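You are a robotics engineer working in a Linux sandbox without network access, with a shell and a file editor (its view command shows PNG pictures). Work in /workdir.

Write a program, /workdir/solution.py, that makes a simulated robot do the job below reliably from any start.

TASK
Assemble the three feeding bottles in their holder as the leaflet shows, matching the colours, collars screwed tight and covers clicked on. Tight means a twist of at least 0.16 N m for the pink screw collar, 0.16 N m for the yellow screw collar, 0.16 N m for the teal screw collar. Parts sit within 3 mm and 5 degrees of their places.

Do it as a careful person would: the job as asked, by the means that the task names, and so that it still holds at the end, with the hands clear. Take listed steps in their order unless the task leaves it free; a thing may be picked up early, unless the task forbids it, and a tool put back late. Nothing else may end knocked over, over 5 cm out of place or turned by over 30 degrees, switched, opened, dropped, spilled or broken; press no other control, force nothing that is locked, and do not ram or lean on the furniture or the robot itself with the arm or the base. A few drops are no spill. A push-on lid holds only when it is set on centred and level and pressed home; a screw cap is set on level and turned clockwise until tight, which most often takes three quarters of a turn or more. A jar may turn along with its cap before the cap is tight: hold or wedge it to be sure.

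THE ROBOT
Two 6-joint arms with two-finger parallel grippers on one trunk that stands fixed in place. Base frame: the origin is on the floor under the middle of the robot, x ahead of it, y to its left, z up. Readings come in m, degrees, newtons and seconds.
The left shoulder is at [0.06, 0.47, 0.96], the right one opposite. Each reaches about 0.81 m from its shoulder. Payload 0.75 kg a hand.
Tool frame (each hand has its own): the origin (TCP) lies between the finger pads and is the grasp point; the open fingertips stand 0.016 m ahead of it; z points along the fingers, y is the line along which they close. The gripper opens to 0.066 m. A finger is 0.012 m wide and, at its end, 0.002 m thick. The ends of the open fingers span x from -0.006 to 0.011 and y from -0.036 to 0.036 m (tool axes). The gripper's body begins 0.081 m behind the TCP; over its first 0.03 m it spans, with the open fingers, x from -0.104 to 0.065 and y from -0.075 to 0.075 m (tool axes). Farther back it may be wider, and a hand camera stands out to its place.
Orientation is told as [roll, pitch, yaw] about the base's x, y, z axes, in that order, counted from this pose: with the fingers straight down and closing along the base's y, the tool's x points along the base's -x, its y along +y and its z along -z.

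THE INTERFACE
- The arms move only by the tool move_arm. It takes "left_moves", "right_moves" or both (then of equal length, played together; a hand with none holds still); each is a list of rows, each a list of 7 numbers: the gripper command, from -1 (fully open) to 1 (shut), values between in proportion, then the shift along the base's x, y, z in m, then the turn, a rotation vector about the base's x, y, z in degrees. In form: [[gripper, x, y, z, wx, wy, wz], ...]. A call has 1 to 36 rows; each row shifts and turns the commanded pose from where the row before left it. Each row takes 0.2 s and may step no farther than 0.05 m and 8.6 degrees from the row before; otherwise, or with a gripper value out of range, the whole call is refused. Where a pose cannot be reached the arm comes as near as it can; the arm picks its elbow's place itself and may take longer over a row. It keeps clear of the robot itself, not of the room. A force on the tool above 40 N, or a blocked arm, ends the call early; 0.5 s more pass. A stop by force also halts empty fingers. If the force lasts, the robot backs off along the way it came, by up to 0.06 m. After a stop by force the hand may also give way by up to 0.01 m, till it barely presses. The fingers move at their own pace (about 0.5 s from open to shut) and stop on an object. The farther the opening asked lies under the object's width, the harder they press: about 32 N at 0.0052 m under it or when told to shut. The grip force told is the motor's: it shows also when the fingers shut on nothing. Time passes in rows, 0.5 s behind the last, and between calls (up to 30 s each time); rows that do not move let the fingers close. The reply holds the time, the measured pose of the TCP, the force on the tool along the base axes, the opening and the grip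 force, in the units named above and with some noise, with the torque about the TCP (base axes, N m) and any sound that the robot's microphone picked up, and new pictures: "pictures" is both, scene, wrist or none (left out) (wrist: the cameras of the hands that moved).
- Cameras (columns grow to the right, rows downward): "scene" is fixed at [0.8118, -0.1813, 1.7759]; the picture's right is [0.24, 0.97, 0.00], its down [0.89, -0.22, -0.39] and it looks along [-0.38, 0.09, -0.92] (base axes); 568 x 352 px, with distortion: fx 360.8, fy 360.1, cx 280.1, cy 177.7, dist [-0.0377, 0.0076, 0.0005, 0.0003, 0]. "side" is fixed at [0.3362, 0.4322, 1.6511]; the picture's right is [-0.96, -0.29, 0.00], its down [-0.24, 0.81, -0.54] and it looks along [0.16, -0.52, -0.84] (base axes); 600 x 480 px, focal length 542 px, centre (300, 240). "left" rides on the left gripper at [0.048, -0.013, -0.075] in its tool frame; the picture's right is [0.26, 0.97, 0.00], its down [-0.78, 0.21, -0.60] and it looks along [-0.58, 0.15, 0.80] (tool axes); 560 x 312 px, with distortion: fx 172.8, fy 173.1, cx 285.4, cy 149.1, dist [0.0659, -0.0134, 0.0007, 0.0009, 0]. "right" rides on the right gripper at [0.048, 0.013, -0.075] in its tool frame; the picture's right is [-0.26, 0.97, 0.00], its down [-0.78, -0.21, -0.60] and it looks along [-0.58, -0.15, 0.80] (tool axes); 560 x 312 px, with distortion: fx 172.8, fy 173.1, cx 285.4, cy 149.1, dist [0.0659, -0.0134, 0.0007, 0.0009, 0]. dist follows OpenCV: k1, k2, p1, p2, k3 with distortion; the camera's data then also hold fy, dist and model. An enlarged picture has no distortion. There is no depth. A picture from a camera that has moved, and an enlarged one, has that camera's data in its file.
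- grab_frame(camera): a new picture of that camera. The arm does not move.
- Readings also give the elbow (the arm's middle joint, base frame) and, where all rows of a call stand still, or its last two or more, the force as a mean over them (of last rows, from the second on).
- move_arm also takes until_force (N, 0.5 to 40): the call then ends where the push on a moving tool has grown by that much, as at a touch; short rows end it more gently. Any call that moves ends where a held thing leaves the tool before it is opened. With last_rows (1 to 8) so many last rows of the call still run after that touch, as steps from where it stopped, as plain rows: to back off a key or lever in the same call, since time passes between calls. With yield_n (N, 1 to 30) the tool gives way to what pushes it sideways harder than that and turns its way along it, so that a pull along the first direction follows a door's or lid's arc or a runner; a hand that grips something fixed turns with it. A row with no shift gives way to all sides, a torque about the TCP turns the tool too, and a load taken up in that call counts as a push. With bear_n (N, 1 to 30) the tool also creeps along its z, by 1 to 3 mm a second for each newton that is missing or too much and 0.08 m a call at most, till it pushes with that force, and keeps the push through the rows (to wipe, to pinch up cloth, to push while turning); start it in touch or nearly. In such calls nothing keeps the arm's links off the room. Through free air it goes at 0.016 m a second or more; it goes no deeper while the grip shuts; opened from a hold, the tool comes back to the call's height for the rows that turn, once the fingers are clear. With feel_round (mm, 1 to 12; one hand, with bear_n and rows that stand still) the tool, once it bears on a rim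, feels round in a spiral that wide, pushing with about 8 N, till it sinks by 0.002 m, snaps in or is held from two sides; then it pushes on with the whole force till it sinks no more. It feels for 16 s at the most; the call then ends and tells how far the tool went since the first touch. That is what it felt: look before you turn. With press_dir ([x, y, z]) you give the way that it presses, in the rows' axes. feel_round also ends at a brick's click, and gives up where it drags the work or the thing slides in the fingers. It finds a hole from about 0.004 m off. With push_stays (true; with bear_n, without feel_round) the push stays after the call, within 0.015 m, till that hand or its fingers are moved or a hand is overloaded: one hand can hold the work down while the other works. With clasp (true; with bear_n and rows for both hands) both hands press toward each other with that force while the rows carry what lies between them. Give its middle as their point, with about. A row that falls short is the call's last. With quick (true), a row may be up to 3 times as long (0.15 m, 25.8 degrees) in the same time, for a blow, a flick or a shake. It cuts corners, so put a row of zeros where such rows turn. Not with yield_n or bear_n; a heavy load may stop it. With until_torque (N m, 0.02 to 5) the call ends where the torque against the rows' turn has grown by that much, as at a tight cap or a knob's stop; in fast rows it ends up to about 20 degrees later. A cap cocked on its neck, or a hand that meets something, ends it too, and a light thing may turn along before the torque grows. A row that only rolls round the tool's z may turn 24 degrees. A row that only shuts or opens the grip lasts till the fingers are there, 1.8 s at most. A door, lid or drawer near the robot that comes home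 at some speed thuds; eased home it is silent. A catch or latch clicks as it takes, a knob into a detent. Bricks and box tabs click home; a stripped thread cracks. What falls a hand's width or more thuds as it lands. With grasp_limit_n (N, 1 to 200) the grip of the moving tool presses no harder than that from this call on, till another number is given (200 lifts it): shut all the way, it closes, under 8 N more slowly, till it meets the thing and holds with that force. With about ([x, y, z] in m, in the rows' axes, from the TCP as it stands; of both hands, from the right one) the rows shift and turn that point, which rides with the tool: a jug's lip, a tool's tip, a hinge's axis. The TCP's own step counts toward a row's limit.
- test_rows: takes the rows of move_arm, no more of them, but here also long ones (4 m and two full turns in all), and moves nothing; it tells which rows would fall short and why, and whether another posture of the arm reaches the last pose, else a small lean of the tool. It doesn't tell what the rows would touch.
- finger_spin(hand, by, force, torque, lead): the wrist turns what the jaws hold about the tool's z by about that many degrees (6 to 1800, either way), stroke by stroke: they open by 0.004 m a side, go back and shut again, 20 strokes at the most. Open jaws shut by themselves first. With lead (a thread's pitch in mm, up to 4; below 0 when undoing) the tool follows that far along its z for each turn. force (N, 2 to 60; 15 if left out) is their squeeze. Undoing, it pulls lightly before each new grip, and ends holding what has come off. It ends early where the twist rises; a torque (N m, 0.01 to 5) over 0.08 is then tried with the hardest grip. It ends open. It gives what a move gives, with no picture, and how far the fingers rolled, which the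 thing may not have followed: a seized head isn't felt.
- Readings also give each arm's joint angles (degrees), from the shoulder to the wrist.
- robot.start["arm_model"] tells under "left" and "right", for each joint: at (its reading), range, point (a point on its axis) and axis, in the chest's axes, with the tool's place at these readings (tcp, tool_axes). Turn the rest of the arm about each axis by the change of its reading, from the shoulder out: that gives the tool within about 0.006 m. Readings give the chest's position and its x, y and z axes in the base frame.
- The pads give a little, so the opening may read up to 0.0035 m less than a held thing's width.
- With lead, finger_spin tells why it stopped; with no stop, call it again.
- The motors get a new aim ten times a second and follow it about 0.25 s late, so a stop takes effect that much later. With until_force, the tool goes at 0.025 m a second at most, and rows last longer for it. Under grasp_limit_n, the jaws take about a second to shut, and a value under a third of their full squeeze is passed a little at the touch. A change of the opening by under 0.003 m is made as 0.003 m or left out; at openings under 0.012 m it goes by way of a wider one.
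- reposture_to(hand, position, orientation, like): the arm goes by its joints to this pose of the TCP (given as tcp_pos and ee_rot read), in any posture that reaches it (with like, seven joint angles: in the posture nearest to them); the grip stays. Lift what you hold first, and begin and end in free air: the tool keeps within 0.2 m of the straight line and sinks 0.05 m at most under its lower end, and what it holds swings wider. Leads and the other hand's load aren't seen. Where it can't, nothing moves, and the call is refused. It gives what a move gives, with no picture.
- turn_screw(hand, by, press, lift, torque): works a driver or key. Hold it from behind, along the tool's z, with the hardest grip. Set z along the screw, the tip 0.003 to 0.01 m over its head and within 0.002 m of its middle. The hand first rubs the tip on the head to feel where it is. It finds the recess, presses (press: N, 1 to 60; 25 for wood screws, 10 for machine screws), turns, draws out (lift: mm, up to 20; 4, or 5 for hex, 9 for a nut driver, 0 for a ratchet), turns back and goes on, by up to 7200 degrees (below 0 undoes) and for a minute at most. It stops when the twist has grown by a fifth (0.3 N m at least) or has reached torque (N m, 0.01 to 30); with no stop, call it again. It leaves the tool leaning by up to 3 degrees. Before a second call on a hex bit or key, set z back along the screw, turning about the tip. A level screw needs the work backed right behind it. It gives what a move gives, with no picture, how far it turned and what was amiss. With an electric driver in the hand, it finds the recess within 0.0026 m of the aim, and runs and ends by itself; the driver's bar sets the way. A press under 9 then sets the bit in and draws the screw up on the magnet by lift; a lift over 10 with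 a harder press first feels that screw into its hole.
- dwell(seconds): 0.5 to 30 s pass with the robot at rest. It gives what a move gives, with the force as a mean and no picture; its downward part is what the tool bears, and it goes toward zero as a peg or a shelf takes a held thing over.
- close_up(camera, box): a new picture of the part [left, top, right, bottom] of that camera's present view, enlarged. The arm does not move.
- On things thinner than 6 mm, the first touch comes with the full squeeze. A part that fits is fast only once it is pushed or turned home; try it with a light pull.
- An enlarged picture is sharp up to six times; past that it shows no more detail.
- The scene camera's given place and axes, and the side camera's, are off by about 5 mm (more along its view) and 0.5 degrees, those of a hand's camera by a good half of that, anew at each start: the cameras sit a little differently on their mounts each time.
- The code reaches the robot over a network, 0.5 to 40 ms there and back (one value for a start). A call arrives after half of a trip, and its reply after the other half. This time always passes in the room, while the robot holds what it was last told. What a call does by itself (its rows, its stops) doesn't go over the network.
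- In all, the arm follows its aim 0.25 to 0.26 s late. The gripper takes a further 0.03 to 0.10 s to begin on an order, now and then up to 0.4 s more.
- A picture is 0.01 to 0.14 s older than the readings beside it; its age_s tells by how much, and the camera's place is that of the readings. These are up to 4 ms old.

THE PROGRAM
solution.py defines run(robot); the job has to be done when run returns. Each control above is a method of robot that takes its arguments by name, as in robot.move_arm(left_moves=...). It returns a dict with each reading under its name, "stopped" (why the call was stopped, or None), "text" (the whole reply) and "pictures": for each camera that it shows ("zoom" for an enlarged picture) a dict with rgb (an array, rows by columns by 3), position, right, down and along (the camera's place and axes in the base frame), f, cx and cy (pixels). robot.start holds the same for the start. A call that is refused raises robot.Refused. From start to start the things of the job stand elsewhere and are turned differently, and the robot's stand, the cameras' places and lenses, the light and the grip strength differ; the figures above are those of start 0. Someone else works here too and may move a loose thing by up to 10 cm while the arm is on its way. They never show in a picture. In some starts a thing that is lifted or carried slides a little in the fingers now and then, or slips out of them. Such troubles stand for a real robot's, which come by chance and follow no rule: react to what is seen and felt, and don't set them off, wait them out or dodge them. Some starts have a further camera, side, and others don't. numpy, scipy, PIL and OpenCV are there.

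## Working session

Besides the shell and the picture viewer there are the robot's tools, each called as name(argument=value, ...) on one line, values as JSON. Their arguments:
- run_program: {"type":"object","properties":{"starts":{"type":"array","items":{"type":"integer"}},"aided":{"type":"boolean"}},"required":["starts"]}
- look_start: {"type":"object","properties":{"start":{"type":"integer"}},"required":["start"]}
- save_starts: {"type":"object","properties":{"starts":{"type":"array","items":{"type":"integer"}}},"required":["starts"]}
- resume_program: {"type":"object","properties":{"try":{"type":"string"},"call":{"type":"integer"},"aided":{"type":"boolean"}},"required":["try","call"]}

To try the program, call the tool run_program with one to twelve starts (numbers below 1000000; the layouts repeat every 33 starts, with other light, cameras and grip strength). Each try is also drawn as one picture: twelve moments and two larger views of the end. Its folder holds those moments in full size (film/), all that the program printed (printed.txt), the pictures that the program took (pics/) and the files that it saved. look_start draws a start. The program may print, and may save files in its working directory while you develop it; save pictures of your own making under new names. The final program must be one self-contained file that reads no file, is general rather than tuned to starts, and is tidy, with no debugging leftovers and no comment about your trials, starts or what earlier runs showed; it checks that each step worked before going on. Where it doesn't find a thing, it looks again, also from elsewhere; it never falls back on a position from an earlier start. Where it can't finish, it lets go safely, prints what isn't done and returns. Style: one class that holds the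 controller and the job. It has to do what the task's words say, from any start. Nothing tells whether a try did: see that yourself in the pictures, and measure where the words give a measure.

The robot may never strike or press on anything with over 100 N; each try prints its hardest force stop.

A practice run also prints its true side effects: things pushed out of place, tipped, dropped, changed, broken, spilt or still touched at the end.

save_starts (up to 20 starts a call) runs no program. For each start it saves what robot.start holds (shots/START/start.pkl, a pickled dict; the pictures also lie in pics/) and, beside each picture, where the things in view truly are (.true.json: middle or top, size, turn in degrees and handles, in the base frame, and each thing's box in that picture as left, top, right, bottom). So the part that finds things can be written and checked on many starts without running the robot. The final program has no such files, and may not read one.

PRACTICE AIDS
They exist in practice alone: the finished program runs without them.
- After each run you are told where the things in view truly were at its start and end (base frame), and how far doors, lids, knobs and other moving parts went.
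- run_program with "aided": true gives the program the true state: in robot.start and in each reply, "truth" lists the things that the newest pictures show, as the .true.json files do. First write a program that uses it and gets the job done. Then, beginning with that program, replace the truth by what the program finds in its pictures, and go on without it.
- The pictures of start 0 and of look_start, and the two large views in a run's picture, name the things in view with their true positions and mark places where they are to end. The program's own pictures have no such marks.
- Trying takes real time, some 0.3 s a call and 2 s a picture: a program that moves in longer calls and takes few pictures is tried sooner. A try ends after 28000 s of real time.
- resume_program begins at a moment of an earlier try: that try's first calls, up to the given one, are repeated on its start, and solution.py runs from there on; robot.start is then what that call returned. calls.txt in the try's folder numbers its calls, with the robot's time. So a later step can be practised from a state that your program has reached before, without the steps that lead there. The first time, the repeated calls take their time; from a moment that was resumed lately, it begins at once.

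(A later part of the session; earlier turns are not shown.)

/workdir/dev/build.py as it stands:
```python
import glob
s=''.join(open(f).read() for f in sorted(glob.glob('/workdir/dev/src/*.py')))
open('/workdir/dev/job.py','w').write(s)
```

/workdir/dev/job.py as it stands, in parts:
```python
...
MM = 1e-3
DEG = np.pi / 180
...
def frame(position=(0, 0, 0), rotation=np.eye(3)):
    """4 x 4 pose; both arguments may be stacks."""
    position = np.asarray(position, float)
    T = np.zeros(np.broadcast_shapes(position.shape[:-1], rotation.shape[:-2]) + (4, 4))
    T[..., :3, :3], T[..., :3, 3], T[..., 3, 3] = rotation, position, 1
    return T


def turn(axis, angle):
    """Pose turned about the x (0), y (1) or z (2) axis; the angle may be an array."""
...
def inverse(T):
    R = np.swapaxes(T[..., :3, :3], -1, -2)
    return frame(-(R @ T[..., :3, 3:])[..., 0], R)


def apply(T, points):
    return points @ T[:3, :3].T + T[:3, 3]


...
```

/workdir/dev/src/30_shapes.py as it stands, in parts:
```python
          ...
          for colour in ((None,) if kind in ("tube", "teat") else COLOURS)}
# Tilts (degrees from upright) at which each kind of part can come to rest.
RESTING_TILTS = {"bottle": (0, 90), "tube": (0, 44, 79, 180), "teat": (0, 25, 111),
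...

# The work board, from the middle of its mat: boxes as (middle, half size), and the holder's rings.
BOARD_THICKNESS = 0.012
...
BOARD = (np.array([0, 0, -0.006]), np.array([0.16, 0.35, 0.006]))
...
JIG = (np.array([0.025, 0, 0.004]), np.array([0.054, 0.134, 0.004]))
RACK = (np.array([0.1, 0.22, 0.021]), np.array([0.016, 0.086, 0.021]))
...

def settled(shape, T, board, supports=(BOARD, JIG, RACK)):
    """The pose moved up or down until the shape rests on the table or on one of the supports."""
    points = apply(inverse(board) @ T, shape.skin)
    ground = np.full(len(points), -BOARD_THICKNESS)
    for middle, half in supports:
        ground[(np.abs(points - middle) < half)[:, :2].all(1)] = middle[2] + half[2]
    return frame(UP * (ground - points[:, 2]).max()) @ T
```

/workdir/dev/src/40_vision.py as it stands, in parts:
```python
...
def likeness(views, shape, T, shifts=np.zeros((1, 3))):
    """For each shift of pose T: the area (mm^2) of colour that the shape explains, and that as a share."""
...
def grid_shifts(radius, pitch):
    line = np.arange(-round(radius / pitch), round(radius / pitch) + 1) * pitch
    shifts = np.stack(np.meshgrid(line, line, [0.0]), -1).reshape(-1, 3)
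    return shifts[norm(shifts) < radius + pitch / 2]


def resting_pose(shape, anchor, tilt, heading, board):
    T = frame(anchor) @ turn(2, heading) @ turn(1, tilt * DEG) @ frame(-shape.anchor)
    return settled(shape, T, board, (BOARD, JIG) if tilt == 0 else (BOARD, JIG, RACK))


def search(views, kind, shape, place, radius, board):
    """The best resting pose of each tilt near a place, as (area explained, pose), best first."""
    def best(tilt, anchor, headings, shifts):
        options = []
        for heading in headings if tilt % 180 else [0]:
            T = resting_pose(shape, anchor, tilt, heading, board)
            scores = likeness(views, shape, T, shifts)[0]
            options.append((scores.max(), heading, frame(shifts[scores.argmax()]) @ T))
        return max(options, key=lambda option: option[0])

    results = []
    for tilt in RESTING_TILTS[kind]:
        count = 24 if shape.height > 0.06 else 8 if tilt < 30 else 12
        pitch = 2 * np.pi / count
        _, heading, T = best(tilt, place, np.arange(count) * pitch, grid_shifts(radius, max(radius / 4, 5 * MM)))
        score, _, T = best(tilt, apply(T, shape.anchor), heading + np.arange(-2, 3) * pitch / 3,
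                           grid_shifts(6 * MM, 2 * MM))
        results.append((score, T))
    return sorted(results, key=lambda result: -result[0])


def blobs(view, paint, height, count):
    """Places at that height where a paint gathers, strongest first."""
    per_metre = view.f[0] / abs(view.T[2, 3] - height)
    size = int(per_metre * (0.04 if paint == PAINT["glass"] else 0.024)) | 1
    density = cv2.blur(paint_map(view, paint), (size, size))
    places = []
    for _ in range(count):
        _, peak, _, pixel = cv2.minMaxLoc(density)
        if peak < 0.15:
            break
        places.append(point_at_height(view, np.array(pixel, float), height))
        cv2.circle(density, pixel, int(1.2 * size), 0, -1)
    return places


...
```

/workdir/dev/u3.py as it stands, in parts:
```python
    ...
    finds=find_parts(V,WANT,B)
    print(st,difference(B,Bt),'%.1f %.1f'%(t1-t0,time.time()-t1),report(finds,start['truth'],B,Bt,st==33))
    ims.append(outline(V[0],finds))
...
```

View /workdir/dev/v/m1.png

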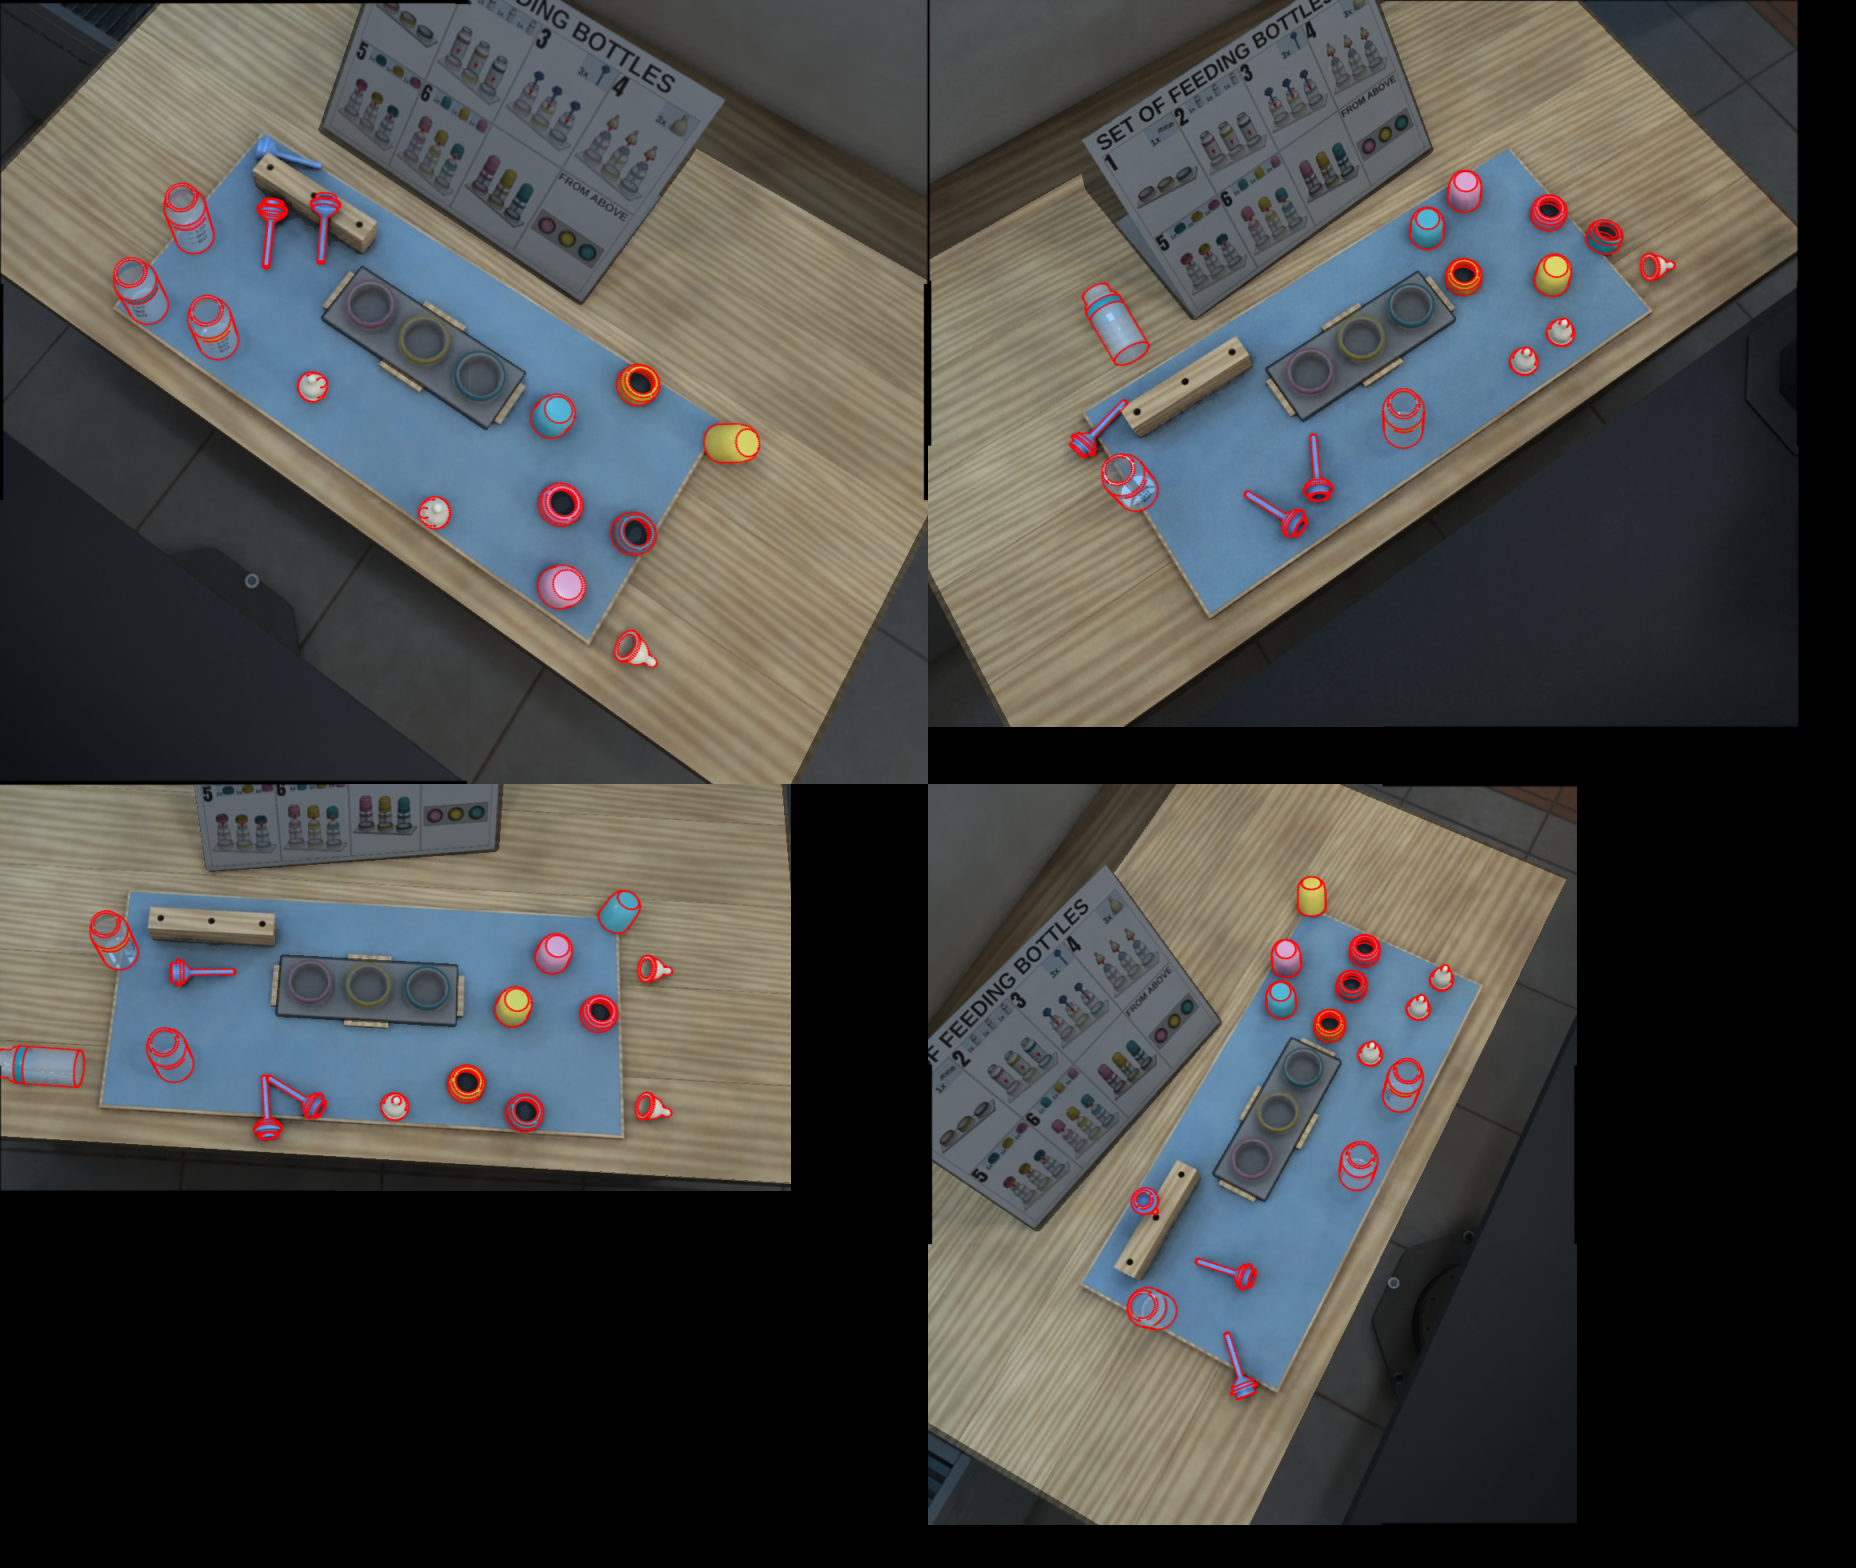

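```bash
cd /workdir/dev/src; python - <<'E'
s=open('30_shapes.py').read()
a=s.index('# Tilts (degrees'); b=s.index('# The work board')
s=s[:a]+'''# How each kind of part can rest: its usual tilt from upright, and the range on uneven ground (degrees).
# A range that leaves out the tilts of level ground is a lean against something.
RESTS = {"bottle": ((0, 0, 0), (90, 81, 99)),
         "tube": ((0, 0, 0), (79, 67, 91), (44, 36, 60), (180, 180, 180)),
         "teat": ((0, 0, 0), (25, 16, 31), (111, 99, 126)),
         "collar": ((0, 0, 0), (20, 14, 26), (90, 90, 90), (180, 180, 180)),
         "cover": ((0, 0, 0), (20, 14, 26), (91, 79, 103), (180, 180, 180))}

'''.replace("# A range that leaves out the tilts of level ground is a lean against something.\n","# Tilts under 60 degrees need something to lean on.\n")+s[b:]
a=s.index('def settled')
s=s[:a]+'''def ground_height(points, supports):
    """Height of the table, or of the supports on it, under points given in the board's frame."""
    ground = np.full(points.shape[:-1], -BOARD_THICKNESS)
    for middle, half in supports:
        ground[(np.abs(points - middle) < half - 2 * MM)[..., :2].all(-1)] = middle[2] + half[2]
    return ground


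def resting_pose(shape, anchor, heading, tilts, board, supports=None):
    """Of these tilts, the one at which the shape lies lowest over the anchor, on the supports or on level ground."""
    poses = frame(anchor) @ turn(2, heading) @ turn(1, np.asarray(tilts) * DEG) @ frame(-shape.anchor)
    local = inverse(board) @ poses
    points = shape.skin @ np.swapaxes(local[:, :3, :3], 1, 2) + local[:, None, :3, 3]
    if supports is None:
        ground = ground_height(apply(inverse(board), anchor), (BOARD, JIG))
    else:
        ground = ground_height(points, supports)
    poses[:, 2, 3] += (ground - points[..., 2]).max(1)
    return poses[np.argmin(poses[:, 2, 3] + poses[:, 2, 2] * 0.8 * shape.anchor[2])]
'''
open('30_shapes.py','w').write(s)
s=open('40_vision.py').read()
a=s.index('def resting_pose'); b=s.index('def blobs')
s=s[:a]+'''def search(views, kind, shape, place, radius, board):
    """For each way that the part can rest, its best pose near a place, as (area explained, pose), best first."""
    def best(anchor, headings, tilts, supports, shifts):
        options = []
        for heading in headings if tilts[0] % 180 else [0]:
            T = resting_pose(shape, anchor, heading, tilts, board, supports)
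            scores = likeness(views, shape, T, shifts)[0]
            options.append((scores.max(), heading, frame(shifts[scores.argmax()]) @ T))
        return max(options, key=lambda option: option[0])

    def uneven(anchor, supports, span):
        return np.ptp(ground_height(apply(inverse(board), anchor + grid_shifts(span, span / 3)), supports)) > 0

    results = []
    for tilt, low, high in RESTS[kind]:
        leaning = 0 < tilt < 60
        supports = (BOARD, JIG, RACK) if leaning and kind == "tube" else (BOARD, JIG)
        props = supports[1:] if kind == "tube" else supports
        if leaning and not uneven(place, props, radius + 0.025):
            continue
        count = 24 if shape.height > 0.06 else 8 if leaning else 12
        pitch = 2 * np.pi / count
        _, heading, T = best(place, np.arange(count) * pitch, [tilt], None, grid_shifts(radius, max(radius / 4, 5 * MM)))
        anchor = apply(T, shape.anchor)
        if leaning and not uneven(anchor, props, 0.025):
            continue
        score, _, T = best(anchor, heading + np.arange(-2, 3) * pitch / 3, np.arange(low, high + 1, 3),
                           supports if tilt % 180 else None, grid_shifts(8 * MM, 2 * MM))
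        results.append((score, T))
    return sorted(results, key=lambda result: -result[0])


'''+s[b:]
open('40_vision.py','w').write(s)
E
cd ..; python build.py; sed -i 's/st==33))/False))/' u3.py; python u3.py
```

```text
33 [-0.002 -0.007  0.006  0.     0.     0.004] 1.7 6.3 
   blue vent tube t79 err 114.7 tilt 79 share 0.96 sup 0.87
   silicone teat t0 err 6.7 tilt 11 share 0.55 sup 0.75
36 [-0.001 -0.    -0.018  0.     0.     0.003] 1.8 5.5 
   silicone teat t112 err 1.0 tilt 112 share 0.20 sup 0.85
   pink screw collar t0 err 5.7 tilt 1 share 0.87 sup 0.90
46 [-0.     0.01  -0.011  0.     0.    -0.001] 1.7 4.7 
   silicone teat t0 err 8.1 tilt 17 share 0.59 sup 0.84
   yellow feeding bottle t0 err 12.8 tilt 0 share 0.39 sup 0.88
62 [ 0.014 -0.01  -0.009  0.     0.     0.008] 1.9 4.7 
   blue vent tube t6 err 26.0 tilt 39 share 0.85 sup 0.45
63 [0.001 0.005 0.006 0.    0.    0.004] 2.0 5.5 
   yellow feeding bottle t0 err 11.1 tilt 0 share 0.50 sup 0.86
   teal feeding bottle t0 err 2.7 tilt 2 share 0.29 sup 0.79
   yellow screw collar t19 err 6.4 tilt 16 share 0.88 sup 0.72
43 [ 0.021 -0.001 -0.016  0.     0.     0.002] 2.1 5.5 
   silicone teat t0 err 8.1 tilt 17 share 0.63 sup 0.81
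```

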